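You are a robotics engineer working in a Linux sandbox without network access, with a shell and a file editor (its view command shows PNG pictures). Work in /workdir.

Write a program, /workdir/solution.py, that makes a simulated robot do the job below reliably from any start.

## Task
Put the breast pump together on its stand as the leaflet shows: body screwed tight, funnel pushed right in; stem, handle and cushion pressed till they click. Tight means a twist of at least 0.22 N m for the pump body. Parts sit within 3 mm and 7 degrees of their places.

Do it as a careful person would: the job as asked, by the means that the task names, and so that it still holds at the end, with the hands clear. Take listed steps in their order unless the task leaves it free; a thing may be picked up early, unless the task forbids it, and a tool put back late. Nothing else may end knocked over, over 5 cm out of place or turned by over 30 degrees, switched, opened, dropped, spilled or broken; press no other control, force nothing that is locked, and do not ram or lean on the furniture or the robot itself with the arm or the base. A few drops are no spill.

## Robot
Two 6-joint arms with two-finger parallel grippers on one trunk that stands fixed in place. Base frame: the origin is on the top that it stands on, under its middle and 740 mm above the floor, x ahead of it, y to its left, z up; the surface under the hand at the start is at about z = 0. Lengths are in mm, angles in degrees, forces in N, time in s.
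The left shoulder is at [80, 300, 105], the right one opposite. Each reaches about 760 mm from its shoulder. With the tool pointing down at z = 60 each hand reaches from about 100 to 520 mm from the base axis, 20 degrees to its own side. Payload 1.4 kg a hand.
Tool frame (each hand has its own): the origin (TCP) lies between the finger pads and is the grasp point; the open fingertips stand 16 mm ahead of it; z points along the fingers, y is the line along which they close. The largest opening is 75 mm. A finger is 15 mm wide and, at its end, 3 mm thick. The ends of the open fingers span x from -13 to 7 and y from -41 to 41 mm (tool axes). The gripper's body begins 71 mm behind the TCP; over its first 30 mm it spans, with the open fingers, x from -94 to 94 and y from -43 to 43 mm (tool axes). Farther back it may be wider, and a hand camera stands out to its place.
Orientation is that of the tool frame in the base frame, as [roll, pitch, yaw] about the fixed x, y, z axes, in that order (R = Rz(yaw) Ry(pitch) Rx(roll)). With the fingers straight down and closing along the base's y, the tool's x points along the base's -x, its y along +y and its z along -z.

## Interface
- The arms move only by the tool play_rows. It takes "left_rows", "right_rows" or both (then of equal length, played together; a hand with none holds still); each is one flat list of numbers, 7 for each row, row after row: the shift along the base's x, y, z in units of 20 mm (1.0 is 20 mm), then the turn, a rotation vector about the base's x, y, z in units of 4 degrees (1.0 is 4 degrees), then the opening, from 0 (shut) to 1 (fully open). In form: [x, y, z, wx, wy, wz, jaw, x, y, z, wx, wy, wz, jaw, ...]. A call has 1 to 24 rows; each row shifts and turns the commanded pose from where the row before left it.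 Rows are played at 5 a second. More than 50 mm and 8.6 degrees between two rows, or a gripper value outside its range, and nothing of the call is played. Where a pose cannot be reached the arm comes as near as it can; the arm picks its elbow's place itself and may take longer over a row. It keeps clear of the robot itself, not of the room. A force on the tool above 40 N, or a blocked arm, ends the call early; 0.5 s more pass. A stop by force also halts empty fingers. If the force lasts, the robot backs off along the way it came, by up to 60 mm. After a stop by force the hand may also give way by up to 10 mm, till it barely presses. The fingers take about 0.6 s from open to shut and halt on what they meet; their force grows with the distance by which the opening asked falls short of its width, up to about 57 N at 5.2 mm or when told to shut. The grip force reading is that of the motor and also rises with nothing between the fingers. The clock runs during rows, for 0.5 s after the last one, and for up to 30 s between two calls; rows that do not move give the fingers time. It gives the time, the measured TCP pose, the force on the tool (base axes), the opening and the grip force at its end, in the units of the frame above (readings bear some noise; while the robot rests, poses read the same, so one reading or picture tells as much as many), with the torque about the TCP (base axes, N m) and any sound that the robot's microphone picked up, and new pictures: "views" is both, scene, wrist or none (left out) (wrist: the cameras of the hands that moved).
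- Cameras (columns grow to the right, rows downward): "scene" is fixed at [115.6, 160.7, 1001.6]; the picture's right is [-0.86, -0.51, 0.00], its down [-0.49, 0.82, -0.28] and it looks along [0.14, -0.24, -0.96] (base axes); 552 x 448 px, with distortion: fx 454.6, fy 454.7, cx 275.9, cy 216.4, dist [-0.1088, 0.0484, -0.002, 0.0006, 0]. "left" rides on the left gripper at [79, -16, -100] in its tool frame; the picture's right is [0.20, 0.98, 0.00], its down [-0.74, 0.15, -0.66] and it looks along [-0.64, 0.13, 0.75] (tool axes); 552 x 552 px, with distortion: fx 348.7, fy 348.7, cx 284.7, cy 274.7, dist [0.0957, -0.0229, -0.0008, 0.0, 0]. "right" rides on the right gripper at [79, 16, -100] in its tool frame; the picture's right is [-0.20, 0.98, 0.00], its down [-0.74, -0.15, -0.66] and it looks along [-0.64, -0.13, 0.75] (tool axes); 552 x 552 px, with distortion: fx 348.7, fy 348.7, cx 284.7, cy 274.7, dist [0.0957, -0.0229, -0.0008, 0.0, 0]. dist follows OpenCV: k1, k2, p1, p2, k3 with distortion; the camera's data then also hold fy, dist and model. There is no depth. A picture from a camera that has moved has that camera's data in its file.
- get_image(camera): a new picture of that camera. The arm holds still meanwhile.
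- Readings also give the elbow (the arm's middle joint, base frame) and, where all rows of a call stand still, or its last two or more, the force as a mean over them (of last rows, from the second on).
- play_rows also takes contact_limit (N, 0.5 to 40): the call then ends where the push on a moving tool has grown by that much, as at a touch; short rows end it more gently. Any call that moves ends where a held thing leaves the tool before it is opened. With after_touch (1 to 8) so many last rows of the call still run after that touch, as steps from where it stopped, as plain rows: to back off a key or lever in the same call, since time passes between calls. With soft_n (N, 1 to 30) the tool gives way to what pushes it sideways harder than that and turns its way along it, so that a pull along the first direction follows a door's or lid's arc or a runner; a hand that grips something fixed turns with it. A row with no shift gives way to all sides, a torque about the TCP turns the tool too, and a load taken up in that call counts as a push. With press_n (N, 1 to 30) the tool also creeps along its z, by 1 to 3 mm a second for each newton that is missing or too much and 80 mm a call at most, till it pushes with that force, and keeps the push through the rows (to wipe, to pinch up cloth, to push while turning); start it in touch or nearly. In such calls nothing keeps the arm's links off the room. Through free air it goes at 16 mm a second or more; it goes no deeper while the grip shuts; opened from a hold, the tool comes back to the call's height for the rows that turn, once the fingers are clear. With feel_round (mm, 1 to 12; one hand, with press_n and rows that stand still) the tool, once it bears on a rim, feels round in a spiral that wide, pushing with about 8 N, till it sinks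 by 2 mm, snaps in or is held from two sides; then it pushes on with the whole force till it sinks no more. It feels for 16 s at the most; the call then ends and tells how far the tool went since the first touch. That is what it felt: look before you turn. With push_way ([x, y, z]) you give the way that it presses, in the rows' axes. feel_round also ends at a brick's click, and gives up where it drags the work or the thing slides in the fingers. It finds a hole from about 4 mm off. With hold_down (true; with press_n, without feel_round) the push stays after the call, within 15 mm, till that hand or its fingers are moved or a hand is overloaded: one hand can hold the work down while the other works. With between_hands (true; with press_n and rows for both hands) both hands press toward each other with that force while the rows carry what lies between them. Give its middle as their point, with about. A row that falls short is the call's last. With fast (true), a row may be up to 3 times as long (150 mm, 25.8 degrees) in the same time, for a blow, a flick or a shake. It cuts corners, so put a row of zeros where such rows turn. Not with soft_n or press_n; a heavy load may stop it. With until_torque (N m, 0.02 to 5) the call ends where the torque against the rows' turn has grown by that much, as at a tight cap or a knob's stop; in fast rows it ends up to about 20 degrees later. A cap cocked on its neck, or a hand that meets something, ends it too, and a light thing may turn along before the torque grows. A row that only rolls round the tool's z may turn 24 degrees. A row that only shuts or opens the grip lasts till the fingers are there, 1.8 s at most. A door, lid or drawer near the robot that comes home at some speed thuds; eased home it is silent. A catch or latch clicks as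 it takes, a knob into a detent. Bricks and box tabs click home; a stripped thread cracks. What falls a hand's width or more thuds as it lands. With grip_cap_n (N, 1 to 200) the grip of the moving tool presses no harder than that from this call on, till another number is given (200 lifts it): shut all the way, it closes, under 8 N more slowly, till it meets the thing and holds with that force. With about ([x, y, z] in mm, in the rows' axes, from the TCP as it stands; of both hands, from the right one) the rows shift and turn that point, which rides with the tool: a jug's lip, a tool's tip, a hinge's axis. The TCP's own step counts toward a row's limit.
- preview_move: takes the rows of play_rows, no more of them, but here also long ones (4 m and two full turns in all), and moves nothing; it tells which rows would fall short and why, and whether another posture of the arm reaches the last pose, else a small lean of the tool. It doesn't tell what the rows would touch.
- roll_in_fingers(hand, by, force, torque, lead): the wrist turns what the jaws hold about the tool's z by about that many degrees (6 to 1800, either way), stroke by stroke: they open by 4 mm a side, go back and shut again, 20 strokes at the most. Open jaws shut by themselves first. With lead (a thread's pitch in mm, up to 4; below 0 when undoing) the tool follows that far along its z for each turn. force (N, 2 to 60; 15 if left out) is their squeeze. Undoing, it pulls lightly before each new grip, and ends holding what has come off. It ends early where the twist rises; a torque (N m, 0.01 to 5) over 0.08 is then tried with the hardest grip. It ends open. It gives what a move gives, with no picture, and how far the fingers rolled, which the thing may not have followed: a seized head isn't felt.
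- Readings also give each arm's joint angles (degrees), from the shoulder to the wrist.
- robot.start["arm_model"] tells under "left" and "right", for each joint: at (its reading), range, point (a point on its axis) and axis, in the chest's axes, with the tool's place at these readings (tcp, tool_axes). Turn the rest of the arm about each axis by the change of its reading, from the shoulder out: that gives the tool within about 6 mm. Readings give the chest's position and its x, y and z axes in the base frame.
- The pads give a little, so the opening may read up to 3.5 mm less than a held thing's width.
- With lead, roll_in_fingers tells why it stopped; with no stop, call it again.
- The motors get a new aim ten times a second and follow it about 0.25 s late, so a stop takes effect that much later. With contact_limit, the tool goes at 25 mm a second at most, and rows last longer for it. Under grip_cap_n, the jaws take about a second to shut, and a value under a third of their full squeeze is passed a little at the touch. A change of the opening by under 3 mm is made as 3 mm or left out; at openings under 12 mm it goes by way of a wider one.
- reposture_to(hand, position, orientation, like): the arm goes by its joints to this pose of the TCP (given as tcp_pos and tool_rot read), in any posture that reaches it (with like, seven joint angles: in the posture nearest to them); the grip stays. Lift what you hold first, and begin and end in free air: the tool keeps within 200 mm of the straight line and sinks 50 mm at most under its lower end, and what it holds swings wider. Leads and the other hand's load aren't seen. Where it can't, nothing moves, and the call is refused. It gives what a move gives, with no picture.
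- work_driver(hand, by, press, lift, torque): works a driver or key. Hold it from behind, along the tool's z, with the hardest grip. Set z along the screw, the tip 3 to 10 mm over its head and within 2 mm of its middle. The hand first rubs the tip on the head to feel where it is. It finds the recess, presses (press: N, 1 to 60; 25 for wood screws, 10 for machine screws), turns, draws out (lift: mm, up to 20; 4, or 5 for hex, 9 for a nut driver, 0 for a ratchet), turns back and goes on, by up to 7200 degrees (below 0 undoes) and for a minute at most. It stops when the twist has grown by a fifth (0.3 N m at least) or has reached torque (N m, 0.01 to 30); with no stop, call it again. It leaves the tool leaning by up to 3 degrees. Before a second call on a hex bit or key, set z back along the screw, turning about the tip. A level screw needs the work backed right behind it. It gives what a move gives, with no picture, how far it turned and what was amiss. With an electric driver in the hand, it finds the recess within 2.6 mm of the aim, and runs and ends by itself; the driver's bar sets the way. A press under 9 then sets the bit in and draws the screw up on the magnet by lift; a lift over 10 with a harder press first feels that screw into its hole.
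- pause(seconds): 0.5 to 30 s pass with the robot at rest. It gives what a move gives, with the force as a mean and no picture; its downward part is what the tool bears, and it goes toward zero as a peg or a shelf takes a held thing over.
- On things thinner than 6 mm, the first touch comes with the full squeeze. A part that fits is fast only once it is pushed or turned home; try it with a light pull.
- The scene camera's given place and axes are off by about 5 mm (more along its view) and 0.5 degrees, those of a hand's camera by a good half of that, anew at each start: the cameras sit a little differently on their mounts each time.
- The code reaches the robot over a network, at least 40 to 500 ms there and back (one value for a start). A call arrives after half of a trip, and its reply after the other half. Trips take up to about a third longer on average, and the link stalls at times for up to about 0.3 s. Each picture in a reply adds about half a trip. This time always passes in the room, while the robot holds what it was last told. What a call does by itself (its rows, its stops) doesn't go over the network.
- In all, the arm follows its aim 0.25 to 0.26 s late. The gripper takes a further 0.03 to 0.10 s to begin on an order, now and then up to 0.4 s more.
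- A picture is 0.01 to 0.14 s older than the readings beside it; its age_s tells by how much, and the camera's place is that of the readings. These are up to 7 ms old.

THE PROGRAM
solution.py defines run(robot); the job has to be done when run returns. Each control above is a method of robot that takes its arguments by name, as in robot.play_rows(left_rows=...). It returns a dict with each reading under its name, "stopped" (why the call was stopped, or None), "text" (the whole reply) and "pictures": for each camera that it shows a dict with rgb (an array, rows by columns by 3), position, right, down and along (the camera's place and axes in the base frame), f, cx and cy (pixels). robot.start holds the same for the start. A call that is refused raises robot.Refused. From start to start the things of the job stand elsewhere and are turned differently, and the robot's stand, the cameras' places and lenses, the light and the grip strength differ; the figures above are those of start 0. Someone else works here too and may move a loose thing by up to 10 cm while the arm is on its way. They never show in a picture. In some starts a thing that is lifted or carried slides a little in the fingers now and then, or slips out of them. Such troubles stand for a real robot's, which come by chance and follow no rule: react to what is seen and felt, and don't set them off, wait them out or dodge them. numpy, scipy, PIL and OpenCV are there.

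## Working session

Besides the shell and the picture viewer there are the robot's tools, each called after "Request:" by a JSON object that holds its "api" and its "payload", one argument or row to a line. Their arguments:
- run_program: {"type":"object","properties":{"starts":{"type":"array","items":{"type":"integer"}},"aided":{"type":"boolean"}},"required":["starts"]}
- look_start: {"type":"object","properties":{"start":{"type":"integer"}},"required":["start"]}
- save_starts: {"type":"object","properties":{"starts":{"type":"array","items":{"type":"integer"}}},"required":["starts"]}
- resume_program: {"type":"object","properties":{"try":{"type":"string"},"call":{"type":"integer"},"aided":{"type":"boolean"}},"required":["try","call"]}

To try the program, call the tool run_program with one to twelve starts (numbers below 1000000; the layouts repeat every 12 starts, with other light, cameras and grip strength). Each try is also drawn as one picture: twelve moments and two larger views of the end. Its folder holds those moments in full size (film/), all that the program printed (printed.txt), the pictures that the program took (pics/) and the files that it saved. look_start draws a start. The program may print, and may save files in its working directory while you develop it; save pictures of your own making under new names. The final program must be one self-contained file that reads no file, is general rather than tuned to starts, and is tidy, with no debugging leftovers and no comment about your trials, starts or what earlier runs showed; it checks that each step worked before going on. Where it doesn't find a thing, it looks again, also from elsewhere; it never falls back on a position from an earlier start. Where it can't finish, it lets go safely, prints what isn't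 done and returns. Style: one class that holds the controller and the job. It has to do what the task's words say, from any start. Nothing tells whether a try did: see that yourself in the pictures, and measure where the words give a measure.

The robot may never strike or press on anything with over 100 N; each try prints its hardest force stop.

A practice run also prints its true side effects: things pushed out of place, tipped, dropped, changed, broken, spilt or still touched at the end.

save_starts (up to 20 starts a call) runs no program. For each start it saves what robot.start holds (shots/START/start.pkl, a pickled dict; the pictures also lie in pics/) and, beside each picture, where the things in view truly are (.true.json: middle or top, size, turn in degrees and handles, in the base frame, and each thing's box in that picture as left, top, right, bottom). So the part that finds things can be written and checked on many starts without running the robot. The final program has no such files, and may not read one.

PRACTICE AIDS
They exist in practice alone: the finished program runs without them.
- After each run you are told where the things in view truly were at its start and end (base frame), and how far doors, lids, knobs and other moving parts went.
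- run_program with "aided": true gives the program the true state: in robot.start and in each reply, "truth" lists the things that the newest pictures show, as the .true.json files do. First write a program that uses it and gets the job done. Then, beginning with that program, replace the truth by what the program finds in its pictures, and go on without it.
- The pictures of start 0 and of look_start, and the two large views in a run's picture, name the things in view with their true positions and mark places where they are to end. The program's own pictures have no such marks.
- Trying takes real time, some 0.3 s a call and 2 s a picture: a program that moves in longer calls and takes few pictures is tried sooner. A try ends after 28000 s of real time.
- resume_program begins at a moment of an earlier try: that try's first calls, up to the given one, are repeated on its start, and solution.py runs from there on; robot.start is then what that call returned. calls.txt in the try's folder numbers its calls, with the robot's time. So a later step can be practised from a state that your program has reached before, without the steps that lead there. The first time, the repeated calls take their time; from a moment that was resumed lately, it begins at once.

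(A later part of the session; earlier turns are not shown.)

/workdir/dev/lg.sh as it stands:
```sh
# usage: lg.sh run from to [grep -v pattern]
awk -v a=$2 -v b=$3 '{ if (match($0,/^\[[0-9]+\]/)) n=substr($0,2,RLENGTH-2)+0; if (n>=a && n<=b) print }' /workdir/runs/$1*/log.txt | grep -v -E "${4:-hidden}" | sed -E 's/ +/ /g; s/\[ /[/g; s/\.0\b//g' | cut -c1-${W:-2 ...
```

```bash
W=250 sh /workdir/dev/lg.sh 010 14 400
```

```text
[116] body left 0.4660160682603639 35.00000000016366
[120] left body q0.72 s0.92 sur1 [-0.5 0.2 -0.2 0.4 -0.1 -0.6] e[-0.4 1.7 -0.1] t0
[122] left body q0.73 s0.82 sur1 [-0.3 0.4 -0.1 -0.2 0.6 -0.4] e[-0.4 1.6 -0.1] t0
[126] left body q0.71 s0.90 sur2 [-0.3 0.3 0.1 -0.6 0.6 -0.9] e[-0.3 1.5 -0.1] t0
[133] left body q0.74 s0.89 sur1 [-0.1 -0.2 0.2 0. 0.8 -0.3] e[0.5 1.9 -0.2] t1
[133] held rel [-259.4 -191.1 -32.6] tilt 0.3 lag [-0.1 0.1 0.2] [-0.1 0.4 -2. ] F [-1.1 -0.7 -2.2] T [0.01, -0.04, -0.04] gap 41.9 57.1
[135] left body q0.70 s0.89 sur1 [-0.1 -0.1 0. -0.1 0.8 -0.5] e[3.9 2.8 2.5] t0
[137] right bottle q0.50 s0.49 sur1 [-0.3 0.1 -0. -0.1 -0.3 -0.4] e[1.2 0.8 1.1] t0
[137] right body q0.56 s0.95 sur5 [-0.6 0.5 -0.1 1.7 -0.2 -0.8] e[3. 2.5 1.3] t0
[143] left body q0.71 s0.89 sur1 [0. -0.1 -0. -0.1 0.6 -0.4] e[3.4 2.3 1.3] t0
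[144] right bottle q0.47 s0.45 sur1 [-0.2 -0.1 -0.1 -0.5 -0. -0.3] e[1.2 0.8 1.1] t0
[144] right body q0.58 s0.95 sur4 [-0.6 0.7 -0.1 1.2 0.1 -0.3] e[3.4 2.3 1.3] t0
[148] CHECKPOINT cpu 3
[149] z=15 rel [-0. -0.4 14.5] tilt 0.2 lag [0.4 -0. 0.1] [-0.5 0.1 -1.8] F [1.7 -2.2 0.9] T [0, 0.03, 0.01] gap 41.9 57.3
[150] z=12 rel [-0.2 -0.5 11.8] tilt 0.3 lag [0.4 0.1 0.1] [-0.4 0.3 -1.5] F [0.3 -1.3 2.2] T [0.03, 0.02, -0.01] gap 41.9 57
[151] z=9 rel [-0.1 -1.2 8.5] tilt 0.3 lag [0.4 0.1 0.1] [-1.1 0.6 -1.8] F [1.8 -3.5 2.3] T [0.01, 0.07, 0] gap 41.9 56.2
[152] z=6 rel [-0.2 -0.9 7.9] tilt 0.1 lag [0.3 0. 0. ] [-0.9 0.8 0.6] F [3.2 -3.3 5.7] T [0.17, 0.13, -0.01] gap 41.9 57.2
[153] z=3 rel [0. -0.9 7.4] tilt 0.2 lag [0.1 -0.2 0. ] [-1.4 1. 3. ] F [0.5 -1.5 7.2] T [0.26, 0.23, -0.02] gap 41.9 56.8
[154] z=0 rel [-0.3 2.4 6.9] tilt 0.9 lag [-0.4 -0.7 0. ] [0.7 0.4 5.4] F [0. 0.2 8.5] T [0.3, 0.16, 0] gap 41.9 56.7
[155] z=-3 rel [0. 3.8 6.4] tilt 1.3 lag [-0.7 -1. 0.1] [1.1 -0. 7.9] F [-0.2 -0.4 11.2] T [0.41, 0.23, 0.03] gap 41.9 57
[156] TRUE stand [407, -46, 12] z[0, 24] t0 y-99 | bottle [407, -47, 53] z[5, 101] t0 y-124 | valve [407, -47, 95] z[77, 114] t0 y178 | body [414, -39, 142] z[95, 189] t0 y-129 |
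[156] CHECKPOINT cpu 3
[156] turn -55
[157] a=0 rel [0.1 3.9 6.9] tilt 1.8 lag [-0.1 -0.4 0. ] [-1. 0.7 4.1] F [-0.3 -0.8 9.8] T [0.31, 0.23, -0.02] gap 41.9 56.9
[158] a=-18 rel [1.2 4.7 6.9] tilt 2 lag [-0.5 -0.2 0.5] [0. 0.9 3.9] F [-5.3 3.1 3.5] T [0.18, 0.09, 0.06] gap 41.9 56.6
[159] a=-37 rel [3.3 4.3 7.1] tilt 2.1 lag [-0.6 -0.1 0.5] [-0.2 0.1 4.2] F [-4.8 3.7 2.9] T [0.12, 0.01, 0.04] gap 41.9 57.2
[160] a=-55 rel [5.8 2.9 7.3] tilt 2.2 lag [-0.7 -0.1 0.7] [-1.3 -0.8 4.6] F [4.4 -2. 8.9] T [0.16, 0.05, 0.13] gap 41.9 56.8
[161] TRUE stand [407, -46, 12] z[0, 24] t0 y-99 | bottle [407, -47, 53] z[5, 101] t1 y-125 | valve [407, -47, 96] z[77, 114] t1 y177 | body [417, -49, 142] z[94, 189] t1 y177 |
[163] CHECKPOINT cpu 3
[165] turn -100
[166] a=0 rel [5.2 2.9 7.5] tilt 2.5 lag [-0. -0.3 -0.1] [-0.3 1.3 3.2] F [1. -3.7 7.8] T [0.1, 0.31, -0.01] gap 41 57
[167] a=-33 rel [6.7 2.8 7.5] tilt 2.6 lag [-0.3 -0.5 0.4] [1.7 -0.6 2.8] F [-1.9 0.6 3.7] T [0.17, 0.16, 0.04] gap 41 57.7
[168] a=-67 rel [7.2 -0.4 7.7] tilt 2.6 lag [-0.7 -0.3 0.3] [1.1 -1.7 2.9] F [-2.9 1.3 0.6] T [0.04, 0.01, 0.06] gap 41 57.6
[169] a=-100 rel [6.5 -4.9 7.4] tilt 2.4 lag [-0.7 0.1 0.1] [-1.2 -2.7 2.9] F [6. -3.5 7.7] T [0.19, 0.08, 0.05] gap 41 56.9
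[170] TRUE stand [407, -46, 12] z[0, 24] t0 y-99 | bottle [407, -47, 53] z[5, 102] t1 y-123 | valve [406, -46, 96] z[77, 114] t1 y-175 | body [405, -56, 141] z[93, 189] t1 y86 |
[172] CHECKPOINT cpu 3
[178] turn -100
[179] a=0 rel [7.8 -5.7 6.5] tilt 2.3 lag [0.1 -0.3 0.1] [-0.3 1.1 2.3] F [3.1 -3.9 7.7] T [0.1, 0.26, -0.03] gap 41.2 56.6
[180] a=-33 rel [3.7 -6.1 6.4] tilt 1.9 lag [-0.2 -0.6 0.5] [1.9 -0.1 2.2] F [1.6 -2. 6.4] T [0.18, 0.15, 0.07] gap 41.2 56.5
[181] a=-67 rel [0.6 -6.2 6.4] tilt 1.7 lag [-0.6 -0.4 0.4] [1.6 -1.6 2.2] F [-3.6 2.1 -0.3] T [0, -0.01, 0.03] gap 41.2 57.1
[182] a=-100 rel [-1.9 -5.7 6.4] tilt 1.7 lag [-0.6 -0.1 0.3] [-1. -2.5 2.1] F [-4.7 2.6 0.5] T [0.01, 0, 0.01] gap 41.2 56.9
[183] TRUE stand [407, -46, 12] z[0, 24] t0 y-99 | bottle [406, -47, 53] z[5, 102] t1 y-126 | valve [405, -48, 96] z[77, 115] t1 y-179 | body [395, -45, 140] z[92, 188] t1 y-14 |
[185] CHECKPOINT cpu 3
[191] turn -105
[192] a=0 rel [-1. -5.5 5.9] tilt 1.8 lag [-0.4 -0.4 -0.2] [-1. -0.4 3.7] F [2.8 -3.3 9.5] T [0.04, 0.31, -0.03] gap 40.1 56.6
[193] a=-35 rel [-4.2 -0.1 6.3] tilt 2.1 lag [-0.7 -0.8 0.5] [1.1 -1.5 3.4] F [1.6 -2.8 5.2] T [0.11, 0.19, 0.03] gap 40.1 56.9
[194] a=-70 rel [-3.3 3.8 6. ] tilt 1.9 lag [-1. -0.3 0.3] [1.1 -3.9 3.4] F [-2.1 2.2 -0.2] T [-0.07, 0, 0.05] gap 40.1 57.2
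[195] a=-105 rel [-0.6 4.1 5.6] tilt 2.1 lag [-1.4 0.1 0.1] [-1.7 -4.4 4.1] F [-4.4 3.7 0.8] T [-0.05, 0.07, 0.03] gap 40 57.3
[196] TRUE stand [407, -46, 12] z[0, 24] t0 y-99 | bottle [407, -47, 53] z[5, 102] t1 y-129 | valve [405, -48, 96] z[77, 115] t1 y178 | body [409, -38, 140] z[92, 188] t1 y-117 |
[198] CHECKPOINT cpu 3
[204] turn -105
[205] a=0 rel [-1. 10.4 5.3] tilt 3.2 lag [-0.8 -1.3 0.3] [3.8 -1. 2.5] F [3.6 -4. 5.9] T [0.02, 0.05, -0.03] gap 0 40.9
[206] a=-35 rel [2. 9.8 6. ] tilt 2.7 lag [-0.5 -1.1 0.6] [2.6 -1.3 1.8] F [2.5 -2.3 4.6] T [0.01, 0, 0.04] gap 0 40.5
[207] a=-70 rel [3.9 6.7 6.3] tilt 2.2 lag [-0.3 -0.8 0.2] [1.6 -1.5 1.7] F [-3.4 2. -0.7] T [-0.04, -0.03, 0.02] gap 0 40.3
[208] a=-105 rel [3.2 2.2 4.1] tilt 1.6 lag [0. -0.6 0. ] [1.4 -1.3 0.3] F [-5.4 3.1 -3.3] T [-0.01, -0.07, 0] gap 0 40.9
[209] TRUE stand [407, -47, 12] z[0, 24] t0 y-99 | bottle [401, -47, 56] z[3, 109] t9 y-127 | valve [395, -47, 98] z[77, 119] t9 y179 | body [392, -38, 142] z[89, 195] t9 y-116 |
[211] CHECKPOINT cpu 3
[217] turn -105
[218] a=0 rel [2.6 1.4 -1. ] tilt 1.7 lag [0.2 0.1 -0.1] [-0.2 0.2 -1.2] F [5.8 -7.5 4.4] T [0.07, -0.01, -0.01] gap 0 43.8
[219] a=-35 rel [3.7 0.5 -2. ] tilt 2 lag [-0. 0.1 0.3] [0.8 -0. -2.2] F [2.4 -3.3 1.7] T [0.03, -0.02, 0.02] gap 0 44.2
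[220] a=-70 rel [3.5 -1.9 -0.4] tilt 2 lag [-0. 0.1 0.3] [0.7 -0.4 -0.6] F [-2.7 1.4 -1.6] T [-0.03, -0.01, 0.01] gap 0 43.3
[221] a=-105 rel [2.1 -3.9 -0.7] tilt 1.8 lag [0. -0.2 0. ] [-0. -0.9 -0.9] F [-4.9 2.5 -2.2] T [0.02, -0.04, 0.05] gap 0 43.8
[222] TRUE stand [407, -47, 12] z[0, 24] t0 y-99 | bottle [400, -46, 56] z[3, 110] t11 y-128 | valve [391, -45, 98] z[76, 119] t11 y178 | body [388, -36, 142] z[88, 195] t11 y-118 |
[224] CHECKPOINT cpu 3
```

```bash
cd /workdir; ls; wc -l src/*.py dev/*.py; cat src/a_geometry.py src/b_shapes.py
```

```text
dev
pics
runs
shots
solution.py
src
start0
   208 src/a_geometry.py
   153 src/b_shapes.py
    94 src/c_things.py
   146 src/d_pictures.py
   346 src/e_core.py
   120 src/f_job.py
    55 dev/base.py
     5 dev/crop.py
    30 dev/exp.py
     5 dev/fits.py
    24 dev/gather.py
    80 dev/harness.py
    39 dev/k1.py
    57 dev/kin.py
     7 dev/m1.py
    29 dev/m2.py
    20 dev/m3.py
    53 dev/m4.py
    26 dev/m5.py
    24 dev/m6.py
    34 dev/m7.py
    16 dev/mont.py
    55 dev/param.py
  1067 dev/pump.py
    30 dev/refit.py
    25 dev/replay.py
    23 dev/shapefit.py
    41 dev/shapes.py
   206 dev/vis.py
  3018 total
"""Puts a manual breast pump together on its stand, with two arms and three cameras.

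The outlines of simple part models are fitted to the pictures. One Kalman filter turns these fits
into the places of the parts and the true places of the hands, and every move is planned from it.
Lengths are in mm, angles in degrees, poses are 4 x 4 matrices.
"""
from types import SimpleNamespace as Record

import cv2
import numpy as np
from numpy.linalg import norm
from scipy.spatial import ConvexHull
from scipy.spatial.distance import cdist
from scipy.spatial.transform import Rotation

# ---------------------------------------------------------------- poses

EYE = np.eye(4)
UP = np.array([0.0, 0.0, 1.0])


def turn(axis, angle):
    a = np.radians(np.asarray(angle, float))
    T = np.tile(EYE, a.shape + (1, 1))
    i, j = (axis + 1) % 3, (axis + 2) % 3
    T[..., i, i] = T[..., j, j] = np.cos(a)
    T[..., j, i], T[..., i, j] = np.sin(a), -np.sin(a)
    return T


def rx(angle):
    return turn(0, angle)


def ry(angle):
    return turn(1, angle)


def rz(angle):
    return turn(2, angle)


def shift(p):
    p = np.asarray(p, float)
    T = np.tile(EYE, p.shape[:-1] + (1, 1))
    T[..., :3, 3] = p
    return T


def rise(height):
    return shift(np.multiply.outer(height, UP))


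def inv(T):
    U = shift(-np.einsum('...ji,...j->...i', T[..., :3, :3], T[..., :3, 3]))
    U[..., :3, :3] = T[..., :3, :3].swapaxes(-1, -2)
    return U


def apply(T, points):
    points = np.asarray(points, float)
    moved_points = points @ T[..., :3, :3].swapaxes(-1, -2)
    return moved_points + (T[..., :3, 3] if points.ndim == 1 else T[..., None, :3, 3])


def unit(v):
    return v / (norm(v, axis=-1, keepdims=True) + 1e-12)


def wrap(angle):
    return (angle + 180.0) % 360.0 - 180.0


def heading(v):
    return np.degrees(np.arctan2(v[..., 1], v[..., 0]))


def angle_between(a, b):
    return np.degrees(np.arccos(np.clip((unit(a) * unit(b)).sum(-1), -1, 1)))


def to_pose(x):
    """The pose given by a rotation vector and a shift."""
    x = np.asarray(x, float)
    T = shift(x[..., 3:])
    T[..., :3, :3] = Rotation.from_rotvec(x[..., :3], degrees=True).as_matrix()
    return T


def to_vector(T):
    return np.concatenate([Rotation.from_matrix(T[..., :3, :3]).as_rotvec(degrees=True), T[..., :3, 3]], -1)


def adjoint(T):
    """Carries a small turn and shift from the frame T into the frame that T is given in."""
    R = T[:3, :3]
    return np.block([[R, np.zeros((3, 3))], [np.radians(np.cross(T[:3, 3], R.T).T), R]])


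def scatter(spread, about=EYE):
    """Covariance of a turn and shift that have these deviations in the frame about."""
    A = adjoint(about) * np.asarray(spread, float)
    return A @ A.T


def between(A, B, step, angle):
    """Poses on the straight way from A, which is left out, to B."""
    x = to_vector(inv(A) @ B)
    n = int(max(1, np.ceil(norm(x[3:]) / step), np.ceil(norm(x[:3]) / angle)))
    return A @ to_pose(np.arange(1, n + 1)[:, None] / n * x)


def spun(T, angle, axis_frame):
    """T turned about the z axis of another frame."""
    return axis_frame @ rz(angle) @ inv(axis_frame) @ T


# ---------------------------------------------------------------- arms

SIDE = {'left': 1.0, 'right': -1.0}
OTHER = {'left': 'right', 'right': 'left'}
SHOULDER = {hand: np.array([60.0, 300.0 * side, 105.0]) for hand, side in SIDE.items()}
JOINT_LOW = np.array([-100.0, -60.0, 25.0, -88.0, 2.0, -118.0])
JOINT_HIGH = np.array([100.0, 118.0, 175.0, 88.0, 178.0, 118.0])
FULL_GAP = 75.0


def chain(hand, q):
    """Frames of the six links and the tool."""
    s, q = SIDE[hand], np.moveaxis(q, -1, 0)
    steps = (shift(SHOULDER[hand]) @ rz(-s * q[0]), shift((20, 0, 0)) @ ry(q[1]), rise(264) @ ry(q[2] - 90),
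             shift((245, 0, 60)) @ ry(q[3]), shift((74, 0, 0)) @ rz(s * (q[4] - 90)), rx(-s * q[5]),
             shift((166.3, 0, -44)) @ ry(90))
    frames = [steps[0]]
    for step in steps[1:]:
        frames.append(frames[-1] @ step)
    return np.stack(frames, -3)


def joint_angles(hand, T):
    """Joint angles that give these tool poses; NaN where they are too far away."""
    s = SIDE[hand]
    wrist = apply(T, (-44, 0, -166.3)) - SHOULDER[hand]
    yaw = heading(wrist)
    M = rz(-yaw) @ T @ ry(-90)
    pitch = np.arctan2(-M[..., 2, 0], M[..., 0, 0])
    swing = np.degrees(np.arcsin(np.clip(M[..., 1, 0], -1, 1)))
    N = rz(-swing) @ ry(-np.degrees(pitch)) @ M
    roll = np.degrees(np.arctan2(N[..., 2, 1], N[..., 1, 1]))
    u = norm(wrist[..., :2], axis=-1) - 20 - 74 * np.cos(pitch)
    v = wrist[..., 2] + 74 * np.sin(pitch)
    upper, fore = 264.0, np.hypot(245, 60)
    cosine = (u * u + v * v - upper ** 2 - fore ** 2) / (2 * upper * fore)
    bend = np.arccos(np.where(np.abs(cosine) < 1, cosine, np.nan))
    lift = np.degrees(np.arctan2(u, v) - np.arctan2(fore * np.sin(bend), upper + fore * np.cos(bend)))
    elbow = np.degrees(bend + np.arctan2(60, 245))
    return np.stack([-s * yaw, lift, elbow, np.degrees(pitch) - lift - elbow + 90, 90 + s * swing, -s * roll], -1)


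def leeway(q):
    """Degrees that are left before the nearest joint limit."""
    return np.nan_to_num(np.minimum(q - JOINT_LOW, JOINT_HIGH - q).min(-1), nan=-99.0)


def aimed(azimuth, tilt):
    """The tool, leaning from straight down toward an azimuth, with its fingers closing level."""
    return rz(azimuth) @ ry(180 - np.asarray(tilt, float))


def camera_mount(hand):
    s = SIDE[hand]
    axes = np.array([[0.2033 * s, 0.9791, -0.0012 * s], [-0.7393, 0.1528 * s, -0.6558], [-0.6419, 0.1342 * s, 0.7549]])
    return to_pose(np.r_[Rotation.from_matrix(axes.T).as_rotvec(degrees=True), 78.5, -16.4 * s, -99.55])


# Sections of a finger: place along the tool's z, front and back along its x, thickness.
FINGER = np.array([(-50, 6.25, -60, 21.1), (-11.3, 6.3, -30, 6.5), (6.5, 6.1, -14.5, 4.22), (15.5, 6.4, -4.1, 2.76)])


def pad_flare(z):
    return 0.042 * (16 - z) - 0.15


def finger_balls():
    balls = []
    for z in (14.2, 11, 7.5, 4, 0, -4, -8, -12, -17, -23, -30, -39, -50, -60):
        front, back, thick = (np.interp(z, FINGER[:, 0], FINGER[:, k]) for k in (1, 2, 3))
        r = thick / 2
        for x in np.linspace(front - r, back + r, int((front - back - thick) / max(1.5 * r, 3.5)) + 2):
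            balls.append((x, pad_flare(z) + r, z, r))
    return np.array(balls)


FINGER_BALLS = finger_balls()
PALM_BALLS = np.array([(x, y, -82, 22) for x in (-74, -44, -14) for y in (-26, 0, 26)] + [(-44, 0, -115, 36)])
CAMERA_BALLS = np.array([(83, 17, -105, 19), (62, 12, -112, 12), (40, 8, -112, 12), (18, 4, -112, 12)], float)
LINK_BALLS = {1: [(0, 0, z, 45) for z in np.linspace(0, 264, 6)],
              2: [(10, 0, 35, 48)] + [(x, 0, 60, 38) for x in np.linspace(50, 245, 6)],
              3: [(37, 0, 0, 38), (74, 0, 45, 38)],
              4: [(0, 0, 0, 38)]}


def hand_balls(hand, gap):
    """Balls (x, y, z, radius) that fill the hand, in the tool's frame; the camera's come last."""
    finger = FINGER_BALLS + (0, gap / 2, 0, 0)
    return np.r_[finger, finger * (1, -1, 1, 1), PALM_BALLS, CAMERA_BALLS * (1, -SIDE[hand], 1, 1)]


# ---------------------------------------------------------------- shapes
# A shape is a set of edges (ends a and b, normals n1 and n2 of the faces beside them) and of solids.

FIELD_PAD, FIELD_SCALE = 70, 4


def lathe(profile, n=60):
    """The shape of a closed, anticlockwise (radius, height) profile turned about z."""
    p = np.array(profile, float)
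    following = np.roll(p, -1, 0)
    face = (p[:, 0] > 0) | (following[:, 0] > 0)
    normal = unit((following - p)[:, ::-1] * (1, -1))
    before = np.roll(normal, 1, 0)
    t, half = np.arange(n) * 2 * np.pi / n, np.pi / n

    def ring(rows, a):
        return np.stack([rows[:, :1] * np.cos(a), rows[:, :1] * np.sin(a), rows[:, 1:] + 0 * a], -1).reshape(-1, 3)

    corner, wall = p[:, 0] > 0, face & (np.abs(normal[:, 0]) > 0.02)
    mask = np.zeros(((p.max(0)[::-1] + (2 * FIELD_PAD, FIELD_PAD)) * FIELD_SCALE).astype(int), np.uint8)
    cv2.fillPoly(mask, [np.round((p + (0, FIELD_PAD)) * FIELD_SCALE).astype(np.int32)], 1)
    field = (cv2.distanceTransform(1 - mask, cv2.DIST_L2, 0) - cv2.distanceTransform(mask, cv2.DIST_L2, 0)) / FIELD_SCALE
    a = np.r_[ring(p[corner], t - half), ring(p[wall], t)]
    return Record(a=a, b=np.r_[ring(p[corner], t + half), ring(following[wall], t)],
                  n1=np.r_[ring(before[corner], t), ring(normal[wall], t - half)],
                  n2=np.r_[ring(normal[corner], t), ring(normal[wall], t + half)],
                  sharp=np.r_[np.repeat((normal * before).sum(1)[corner] < 0.85, n), np.zeros(wall.sum() * n, bool)],
                  solids=[(EYE, Record(walls=np.c_[p, following][face], field=field, low=a.min(0), high=a.max(0)))])


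def hull(points):
    points = np.array(points, float)
    mesh, rows = ConvexHull(points), {}
    for f, (corners, neighbours) in enumerate(zip(mesh.simplices, mesh.neighbors)):
        for k, g in enumerate(neighbours):
            n1, n2 = mesh.equations[f, :3], mesh.equations[g, :3]
            if g > f and n1 @ n2 < 0.9999:
                i, j = sorted((corners[k - 1], corners[k - 2]))
                rows[i, j] = points[i], points[j], n1, n2
    a, b, n1, n2 = np.array([rows[key] for key in sorted(rows)]).transpose(1, 0, 2)
    solid = Record(planes=np.unique(mesh.equations.round(6), axis=0), low=points.min(0), high=points.max(0))
    return Record(a=a, b=b, n1=n1, n2=n2, sharp=(n1 * n2).sum(1) < 0.85, solids=[(EYE, solid)])


def prism(section, half_width):
    return hull([(x, s * half_width, z) for x, z in section for s in (-1, 1)])


def box(x0, x1, half_width, z0, z1):
    return prism([(x0, z0), (x1, z0), (x1, z1), (x0, z1)], half_width)


def bar(start, end, thickness, half_width):
    start, end = np.array(start, float), np.array(end, float)
    side = unit(end - start)[::-1] * (-1, 1) * thickness / 2
    return prism([start - side, end - side, end + side, start + side], half_width)


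def moved(shape, T):
    back = np.linalg.inv(T[:3, :3])
    return Record(a=apply(T, shape.a), b=apply(T, shape.b), n1=unit(shape.n1 @ back), n2=unit(shape.n2 @ back), sharp=shape.sharp,
                  solids=[(T @ frame, solid) for frame, solid in shape.solids])


EDGE_FIELDS = ('a', 'b', 'n1', 'n2', 'sharp')


def union(*shapes):
    edges = {key: np.concatenate([getattr(s, key) for s in shapes]) for key in EDGE_FIELDS}
    return Record(solids=[solid for s in shapes for solid in s.solids], **edges)


def with_edges(shape, keep):
    return Record(solids=shape.solids, **{key: getattr(shape, key)[keep] for key in EDGE_FIELDS})


def unseen(shape):
    """A shape that takes up room but has no edges to look for."""
    return with_edges(shape, slice(0))


def jaws(gap):
    sections = [[(x, gap / 2 + pad_flare(z) + y, z) for x in (front, back) for y in (0, thick)] for z, front, back, thick in FINGER]
    finger = union(*[hull(a + b) for a, b in zip(sections, sections[1:])])
    finger.sharp[:] = False
    finger = with_edges(finger, (finger.a[:, 2] != finger.b[:, 2]) | (finger.a[:, 2] > 15))
    return union(finger, moved(finger, np.diag([1.0, -1, 1, 1])))


def skin(shape, pitch=7.0):
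    """Points spread over the edges of a shape."""
    points = np.concatenate([shape.a + (shape.b - shape.a) * s for s in np.linspace(0, 1, 9)])
    return points[np.unique(np.round(points / pitch), axis=0, return_index=True)[1]]


def distance(solids, points):
    """Signed distance from each point to the nearest solid, up to FIELD_PAD."""
    best = np.full(len(points), float(FIELD_PAD))
    for frame, solid in solids:
        centre, size = apply(frame, (solid.low + solid.high) / 2), np.abs(frame[:3, :3]) @ (solid.high - solid.low) / 2
        near = np.arange(len(points))
        for k in (1, 0, 2):
            near = near[np.abs(points[near, k] - centre[k]) < size[k] + FIELD_PAD - 1]
        p = apply(inv(frame), points[near])
        if hasattr(solid, 'planes'):
            d = (p @ solid.planes[:, :3].T + solid.planes[:, 3]).max(1)
        else:
            rows, columns = solid.field.shape
            d = solid.field[np.clip((p[:, 2] + FIELD_PAD) * FIELD_SCALE + 0.5, 0, rows - 1).astype(int),
                            np.minimum(np.hypot(p[:, 0], p[:, 1]) * FIELD_SCALE + 0.5, columns - 1).astype(int)]
        best[near] = np.minimum(best[near], d)
    return best


def hidden_by_balls(balls, eye, points):
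    way = points - eye
    length, to = norm(way, axis=1), balls[:, :3] - eye
    along = np.clip(way @ to.T / length[:, None], 0, length[:, None])
    return ((to * to).sum(1) - 2 * along * (way @ to.T) / length[:, None] + along ** 2 < balls[:, 3] ** 2)


def hidden(solids, eye, points):
    """Which points lie behind a solid as seen from the eye."""
    covered = np.zeros(len(points), bool)
    if not solids:
        return covered
    bounds = np.array([np.r_[apply(frame, (s.low + s.high) / 2), norm(s.high - s.low) / 2] for frame, s in solids])
    for (frame, solid), near in zip(solids, hidden_by_balls(bounds, eye, points).T):
        near = np.flatnonzero(near & ~covered)
        if not len(near):
            continue
        back = np.linalg.inv(frame[:3, :3])
        o, d = back @ (eye - frame[:3, 3]), (points[near] - eye) @ back.T
        with np.errstate(all='ignore'):
            if hasattr(solid, 'planes'):
                rate = d @ solid.planes[:, :3].T
                t = -(solid.planes[:, :3] @ o + solid.planes[:, 3]) / rate
                covered[near] = np.where(rate < 0, t, 0).max(1) < np.where(rate >= 0, t, 1).min(1).clip(max=1)
                continue
            r0, z0, r1, z1 = solid.walls.T
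            dr, dz = r1 - r0, z1 - z0
            u, v = r0 * dz + dr * (o[2] - z0), dr * d[:, 2:]
            a = dz * dz * (d[:, :2] ** 2).sum(1)[:, None] - v * v
            b = dz * dz * (d[:, :2] @ o[:2])[:, None] - u * v
            root = np.sqrt(np.where(dz == 0, 0, b * b - a * (dz * dz * (o[:2] @ o[:2]) - u * u)))
            for t in ((-b - root) / a, (-b + root) / a):
                r, z = np.hypot(o[0] + t * d[:, :1], o[1] + t * d[:, 1:2]) - r0, o[2] + t * d[:, 2:] - z0
                s = (r * dr + z * dz) / (dr * dr + dz * dz)
                on_wall = (s >= 0) & (s <= 1) & (np.abs(r * dz - z * dr) < 0.05 * np.hypot(dr, dz))
                covered[near] |= (on_wall & (t > 0) & (t < 1)).any(1)
    return covered
```

```bash
cd /workdir; cat src/c_things.py src/d_pictures.py
```

```text
# ---------------------------------------------------------------- the things of the job

PORT = rise(39.9) @ ry(-54.8)
TRAY_FLOOR = 4.0


def cup(outer, inner, height):
    return unseen(lathe([(inner, TRAY_FLOOR), (outer, TRAY_FLOOR), (outer, height), (inner, height)], 30))


def tray(*fixtures):
    rims = [moved(box(depth - 3, depth, width - 12, 0, 11), rz(angle))
            for angle, depth, width in ((0, 100, 110), (90, 110, 100), (180, 100, 110), (270, 110, 100))]
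    corners = [unseen(moved(box(-7, 7, 7, 0, 11), shift((x, y, 0)))) for x in (-92, 92) for y in (-102, 102)]
    return union(unseen(box(-97, 97, 107, 0, TRAY_FLOOR)), *rims, *corners,
                 *[moved(shape, shift((x, y, 0))) for x, y, shape in fixtures])


def above(shape, height):
    """The shape without its edges up to this height, which its shadow blurs."""
    return with_edges(shape, np.maximum(shape.a[:, 2], shape.b[:, 2]) > height)


SHAPES = {
    'stand': above(lathe([(0, 0), (46, 0), (46, 2.5), (44.5, 6.2), (31.6, 11.1), (29.2, 24), (26.4, 24), (26.4, 4.2), (0, 4.2)]), 1),
    'bottle': lathe([(0, 0), (21.5, 0), (25, 2.9), (25, 69.6), (23, 81), (15.9, 81.4), (15.9, 96), (13.4, 96), (13.4, 80), (0, 80)]),
    'valve': union(lathe([(0, 15), (9.2, 15), (12.9, 17.6), (12.9, 24.1), (16.5, 24.1), (16.5, 26.1), (8.1, 26.1),
                          (8.1, 35.8), (6.9, 37), (3.9, 37), (3.9, 26.1), (0, 26.1)]),
                   unseen(lathe([(0, 0), (4.5, 0), (8.9, 15), (0, 15)]))),
    'body': union(lathe([(0, 16), (17.2, 16), (17.2, 0), (21.6, 0), (21.6, 13.4), (13.5, 28.6), (13.5, 63.9), (24.8, 76.1),
                         (24.8, 86.1), (21.6, 86.1), (21.6, 93), (20.6, 94), (17.2, 94), (17.2, 76.5), (0, 76.5)]),
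                  moved(lathe([(0, 8.5), (14.7, 8.5), (14.7, 52.1), (11.8, 52.1), (11.8, 24), (0, 24)]), PORT),
                  box(20, 29.5, 5.5, 72.6, 85)),
    'diaphragm': lathe([(0, 0), (13.5, 0), (16.9, 4), (16.9, 16.5), (20.5, 16.5), (20.5, 18.5), (6.4, 18.5), (6.4, 28.8),
                        (5.3, 30), (0, 30)]),
    'stem': lathe([(0, 12), (6.7, 12), (6.7, 0), (9.5, 0), (9.5, 15.5), (4, 18.5), (4, 27.6), (6.1, 28.8), (6.1, 31.8),
                   (5.2, 33), (0, 33)]),
    'handle': union(lathe([(21.8, 0), (24.5, 0), (24.5, 10.7), (22.3, 16.6), (19.5, 19.8), (12.4, 21.8), (9.9, 21.8), (9.9, 19),
                           (21.8, 9)]),
                    bar((22.5, 12.1), (43.5, 5), 6.3, 9), bar((41.5, 7.9), (58.8, -22.4), 5.7, 9),
                    bar((58.8, -22.4), (65.9, -80.7), 5.7, 9)),
    'funnel': lathe([(8.2, 0), (10.7, 0), (10.7, 25.5), (13.2, 25.5), (13.2, 47.6), (29.8, 67.1), (29.8, 70), (26.8, 70),
                     (10.6, 47.5), (10.6, 27.4), (8.2, 27.4)]),
    'cushion': lathe([(8, 0), (10, 0), (27.5, 21.1), (29.5, 21.1), (29.5, 27.4), (29.2, 29), (24.5, 29), (8, 3)]),
    'grey tray': tray((2, -51, cup(16, 12, 31))),
    'blue tray': tray((-52, 5, cup(14.3, 11.5, 18.5)), (-2, 68, cup(7.7, 0, 106)), (50, -8, cup(7.2, 0, 16))),
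    'leaflet': moved(union(prism([(-95, 1), (-92, 0), (60, 260), (57, 261)], 210),
                           unseen(prism([(-90, 0), (96, 0), (60, 255)], 200))), rz(90)),
}
SKINS = {name: skin(shape) for name, shape in SHAPES.items()}


def part(on, seat, depth, lift, bands, squeeze, soft=False, keyed=False):
    return Record(on=on, seat=seat, depth=depth, lift=lift, bands=bands, keyed=keyed, squeeze=squeeze, soft=soft)


# For each part: what it goes on, its pose there, how deep it goes in, how far it is lifted at first, and the round
# bands it may be held by (radius, lowest height for the fingers, place on the pads, best lean of the tool).
PARTS = {
    'bottle': part('stand', rise(5), 19, 40, [(25, 45, 3, 30)], 15, soft=True),
    'valve': part('bottle', rise(71.9), 24, 20, [(8.1, 27.5, 10, 15)], 10, soft=True),
    'body': part('bottle', rise(82), 14, 35, [(21.6, 87, 10, 30)], 200),
    'diaphragm': part('body', rise(77.5), 16.5, 20, [(6.4, 20, 10, 25)], 10, soft=True),
    'stem': part('diaphragm', rise(18.5), 11.5, 25, [(9.5, 3, 9, 25)], 200),
    'handle': part('body', rise(86.1), 12, 25, [(24.5, 1, 9, 25)], 200, keyed=True),
    'funnel': part('body', PORT @ rise(26.5), 26, 20, [(29.8, 60, 8, 0)], 200),
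    'cushion': part('funnel', rise(49), 12, 20, [(29.5, 22, 12, 0)], 10, soft=True),
}
SPINS = np.arange(0, 360, 10)


def grips_of(name):
    """Tool poses in a part's frame, a row for each band and lean and a column for each spin, with their costs."""
    rows = []
    for radius, lowest, pad, best in PARTS[name].bands:
        middle = (np.interp(pad, FINGER[:, 0], FINGER[:, 1]) + np.interp(pad, FINGER[:, 0], FINGER[:, 2])) / 2
        opening = min(FULL_GAP, 2 * radius + 26)
        for lean in np.arange(-42, 85, 7):
            T = aimed(0, lean) @ shift((-middle, 0, -pad))
            T = rz(SPINS) @ rise(lowest - apply(T, [(6.4, 0, 15.5), (-4.1, 0, 15.5), (-14.5, 0, 6.5)])[:, 2].min()) @ T
            room = np.full(len(SPINS), np.inf)
            for gap, height in [(2 * radius + 1.5, 0)] + [(opening, h) for h in (0, 8, 16)]:
                balls = np.r_[hand_balls('left', gap), CAMERA_BALLS]
                d = distance(SHAPES[name].solids, apply(rise(height) @ T, balls[:, :3]).reshape(-1, 3))
                room = np.minimum(room, (d.reshape(len(SPINS), -1) - balls[:, 3]).min(1))
            if room.max() > 0:
                rows.append((T, np.where(room > 0, ((lean - best) / 25) ** 2, np.inf), [2 * radius], [opening]))
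    poses, costs, widths, openings = (np.array(column) for column in zip(*rows))
    return Record(pose=poses, cost=costs, width=widths, opening=openings)


GRIPS = {name: grips_of(name) for name in PARTS}


# ---------------------------------------------------------------- pictures


def make_view(picture):
    image = cv2.GaussianBlur(np.asarray(picture['rgb'], np.float32), (0, 0), 0.7)
    grey = image.mean(2)
    channels = np.dstack([grey, 1.2 * (image[..., 0] - image[..., 1]), 1.2 * (image[..., 2] - grey)])
    return Record(image=image, size=np.array(grey.shape[::-1]),
                  gx=cv2.Scharr(channels, -1, 1, 0) / 32, gy=cv2.Scharr(channels, -1, 0, 1) / 32,
                  focal=np.array([picture['f'], picture.get('fy', picture['f'])]),
                  centre=np.array([picture['cx'], picture['cy']]), lens=np.array(picture.get('dist', np.zeros(5)), float))


def project(view, points):
    x = np.clip(points[..., :2] / np.maximum(points[..., 2:], 1.0), -1.3, 1.3)
    r2 = (x * x).sum(-1, keepdims=True)
    k1, k2, p1, p2, k3 = view.lens
    x = x * (1 + r2 * (k1 + r2 * (k2 + r2 * k3))) + 2 * x[..., :1] * x[..., 1:] * (p1, p2) + (r2 + 2 * x * x) * (p2, p1)
    return x * view.focal + view.centre


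def rays(view, pixels):
    K = np.r_[np.c_[np.diag(view.focal), view.centre], [UP]]
    x = cv2.undistortPoints(np.asarray(pixels, float).reshape(-1, 1, 2), K, view.lens).reshape(-1, 2)
    return np.c_[x, np.ones(len(x))]


def in_picture(view, points):
    pixels = project(view, points)
    return (pixels > 3).all(-1) & (pixels < view.size - 4).all(-1) & (points[..., 2] > 15)


def sample(image, pixels):
    flat = np.asarray(pixels, np.float32).reshape(-1, 2)
    grid = np.r_[flat, np.zeros((256 - len(flat) % 256, 2), np.float32)].reshape(-1, 256, 2)
    values = cv2.remap(image, grid, None, cv2.INTER_LINEAR)
    return values.reshape((-1,) + image.shape[2:])[:len(flat)].reshape(pixels.shape[:-1] + image.shape[2:])


def outline(view, shape, C, cover, step=2.5):
    """Points on the edges that show of a shape at the pose C in the camera's frame."""
    eye = inv(C)[:3, 3]
    to_eye = eye - (shape.a + shape.b) / 2
    front1, front2 = (shape.n1 * to_eye).sum(1) > 0, (shape.n2 * to_eye).sum(1) > 0
    edges = np.flatnonzero((front1 != front2) | (shape.sharp & front1))
    span = project(view, apply(C, shape.b[edges])) - project(view, apply(C, shape.a[edges]))
    length = norm(span, axis=1)
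    count = np.clip(np.round(length / step), 1, 60).astype(int)
    k = np.repeat(np.arange(len(edges)), count)
    e, share = edges[k], (np.arange(len(k)) - (np.cumsum(count) - count)[k] + 0.5) / count[k]
    local = shape.a[e] + (shape.b[e] - shape.a[e]) * share[:, None]
    lifted = local + 0.35 * unit(shape.n1[e] + shape.n2[e])
    points, free = apply(C, local), ~hidden(shape.solids, eye, lifted)
    pixels = project(view, points)
    tangent = unit(project(view, apply(C, local + 0.1 * unit(shape.b[e] - shape.a[e]))) - pixels)
    weight = np.minimum(length / count, 2 * step)[k] / step * np.where(front1 != front2, 1.0, 0.5)[e]
    keep = np.flatnonzero(free & in_picture(view, points))
    keep = keep[~hidden_by_balls(cover.balls, np.zeros(3), points[keep]).any(1)]
    keep = keep[~hidden(cover.solids, np.zeros(3), apply(C, lifted[keep]))]
    return Record(local=local[keep], points=points[keep], pixels=pixels[keep], normal=tangent[keep, ::-1] * (1, -1),
                  weight=weight[keep], shown=weight[keep].sum() / max(weight[free].sum(), 1e-6))


def edge_strength(gx, gy, nx, ny):
    return np.maximum(norm(gx * nx + gy * ny, axis=-1) - 0.8 * norm(gx * ny - gy * nx, axis=-1), 0)


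def nearest_edges(view, line, reach):
    """Offset along each normal to the likeliest edge in the picture, and how clear that edge is."""
    offsets = np.arange(-np.ceil(reach) - 1, np.ceil(reach) + 1.1, 0.5)
    n = line.normal[:, None]
    pixels = line.pixels[:, None] + offsets[:, None] * n
    g = edge_strength(sample(view.gx, pixels), sample(view.gy, pixels), n[..., :1], n[..., 1:])
    inner = g[:, 1:-1]
    merit = ((inner >= g[:, :-2]) & (inner > g[:, 2:])) * inner / (inner + 6) * np.exp(-(offsets[1:-1] / reach) ** 2)
    k = merit.argmax(1)
    i = np.arange(len(k))
    left, peak, right = g[i, np.maximum(k - 1, 0)], g[i, k + 1], g[i, np.minimum(k + 3, len(offsets) - 1)]
    fine = np.clip(0.5 * (left - right) / np.minimum(left - 2 * peak + right, -1e-6), -0.5, 0.5)
    return offsets[k + 1] + fine, (merit[i, k] > 0) * peak ** 2 / (peak ** 2 + 9)


def edge_motion(view, line, C):
    """How far each outline point moves along its normal with a turn and shift of the shape."""
    rates = (project(view, line.points[:, None] + 0.1 * np.eye(3)) - line.pixels[:, None]) / 0.1
    g = (rates * line.normal[:, None]).sum(2) @ C[:3, :3]
    return np.c_[np.radians(np.cross(line.local, g)), g]


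def refine(view, shape, C, expected, spread, cover, reaches=(5, 3.5, 2.5, 1.8, 1.5)):
    """Pulls a pose onto the picture's edges; expected and its covariance spread hold what they leave open."""
    firmness = np.linalg.inv(spread + 1e-4 * np.eye(6))
    for reach in reaches:
        line = outline(view, shape, C, cover)
        if len(line.weight) < 12:
            return Record(pose=C, quality=0.0, shown=0.0)
        offsets, clear = nearest_edges(view, line, reach)
        J = edge_motion(view, line, C)
        x, pull = np.zeros(6), firmness @ to_vector(inv(C) @ expected)
        for _ in range(4):
            w = 0.25 * line.weight * clear / (1 + ((offsets - J @ x) / (0.35 * reach)) ** 2) ** 2
            information = J.T @ (J * w[:, None])
            x = np.linalg.solve(information + firmness, J.T @ (w * offsets) + pull)
        C = C @ to_pose(x)
    quality = (line.weight * clear * np.exp(-((offsets - J @ x) ** 2))).sum() / line.weight.sum()
    return Record(pose=C, information=information, quality=quality, shown=line.shown)


def edge_maps(view):
    """For eight directions, how near each pixel is to an edge across that direction."""
    if not hasattr(view, 'maps'):
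        angles = np.arange(8, dtype=np.float32) * np.pi / 8
        strengths = [edge_strength(view.gx, view.gy, np.cos(a), np.sin(a)) for a in angles]
        view.maps = [np.pad(cv2.GaussianBlur(cv2.dilate(g / (g + 5), np.ones((3, 3), np.uint8)), (0, 0), 1.0),
                            300, constant_values=0.15) for g in strengths]
    return view.maps


def slide(view, shape, C, span, cover, depths=(0.94, 1.0, 1.06), keep=3):
    """Scores and poses at which the outline, shifted by up to span pixels, meets edges best."""
    line = outline(view, shape, C, cover, step=4)
    if len(line.weight) < 8:
        return []
    span, maps, found = int(min(span, 200)), edge_maps(view), []
    middle = line.points.mean(0)
    anchor = project(view, middle)
    bins = np.round(heading(line.normal) / 22.5).astype(int) % 8
    for depth in depths:
        score = np.zeros((2 * span + 1, 2 * span + 1), np.float32)
        corners = np.round(anchor + (line.pixels - anchor) / depth).astype(int) + 300 - span
        for (x, y), k, w in zip(corners, bins, (line.weight / line.weight.sum()).astype(np.float32)):
            score += w * maps[k][y:y + 2 * span + 1, x:x + 2 * span + 1]
        ys, xs = np.nonzero(score == cv2.dilate(score, np.ones((7, 7), np.uint8)))
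        found += [(score[ys[i], xs[i]], xs[i] - span, ys[i] - span, depth) for i in np.argsort(-score[ys, xs])[:keep]]
    return [(score, shift(rays(view, anchor + (dx, dy))[0] * middle[2] * depth - middle) @ C)
            for score, dx, dy, depth in sorted(found, reverse=True)[:keep]]


GOOD_FIT = 0.4


def softened(information, noise):
    """The information that is left when this noise is added to a measurement."""
    return np.linalg.solve(np.eye(6) + information @ noise, information)
```

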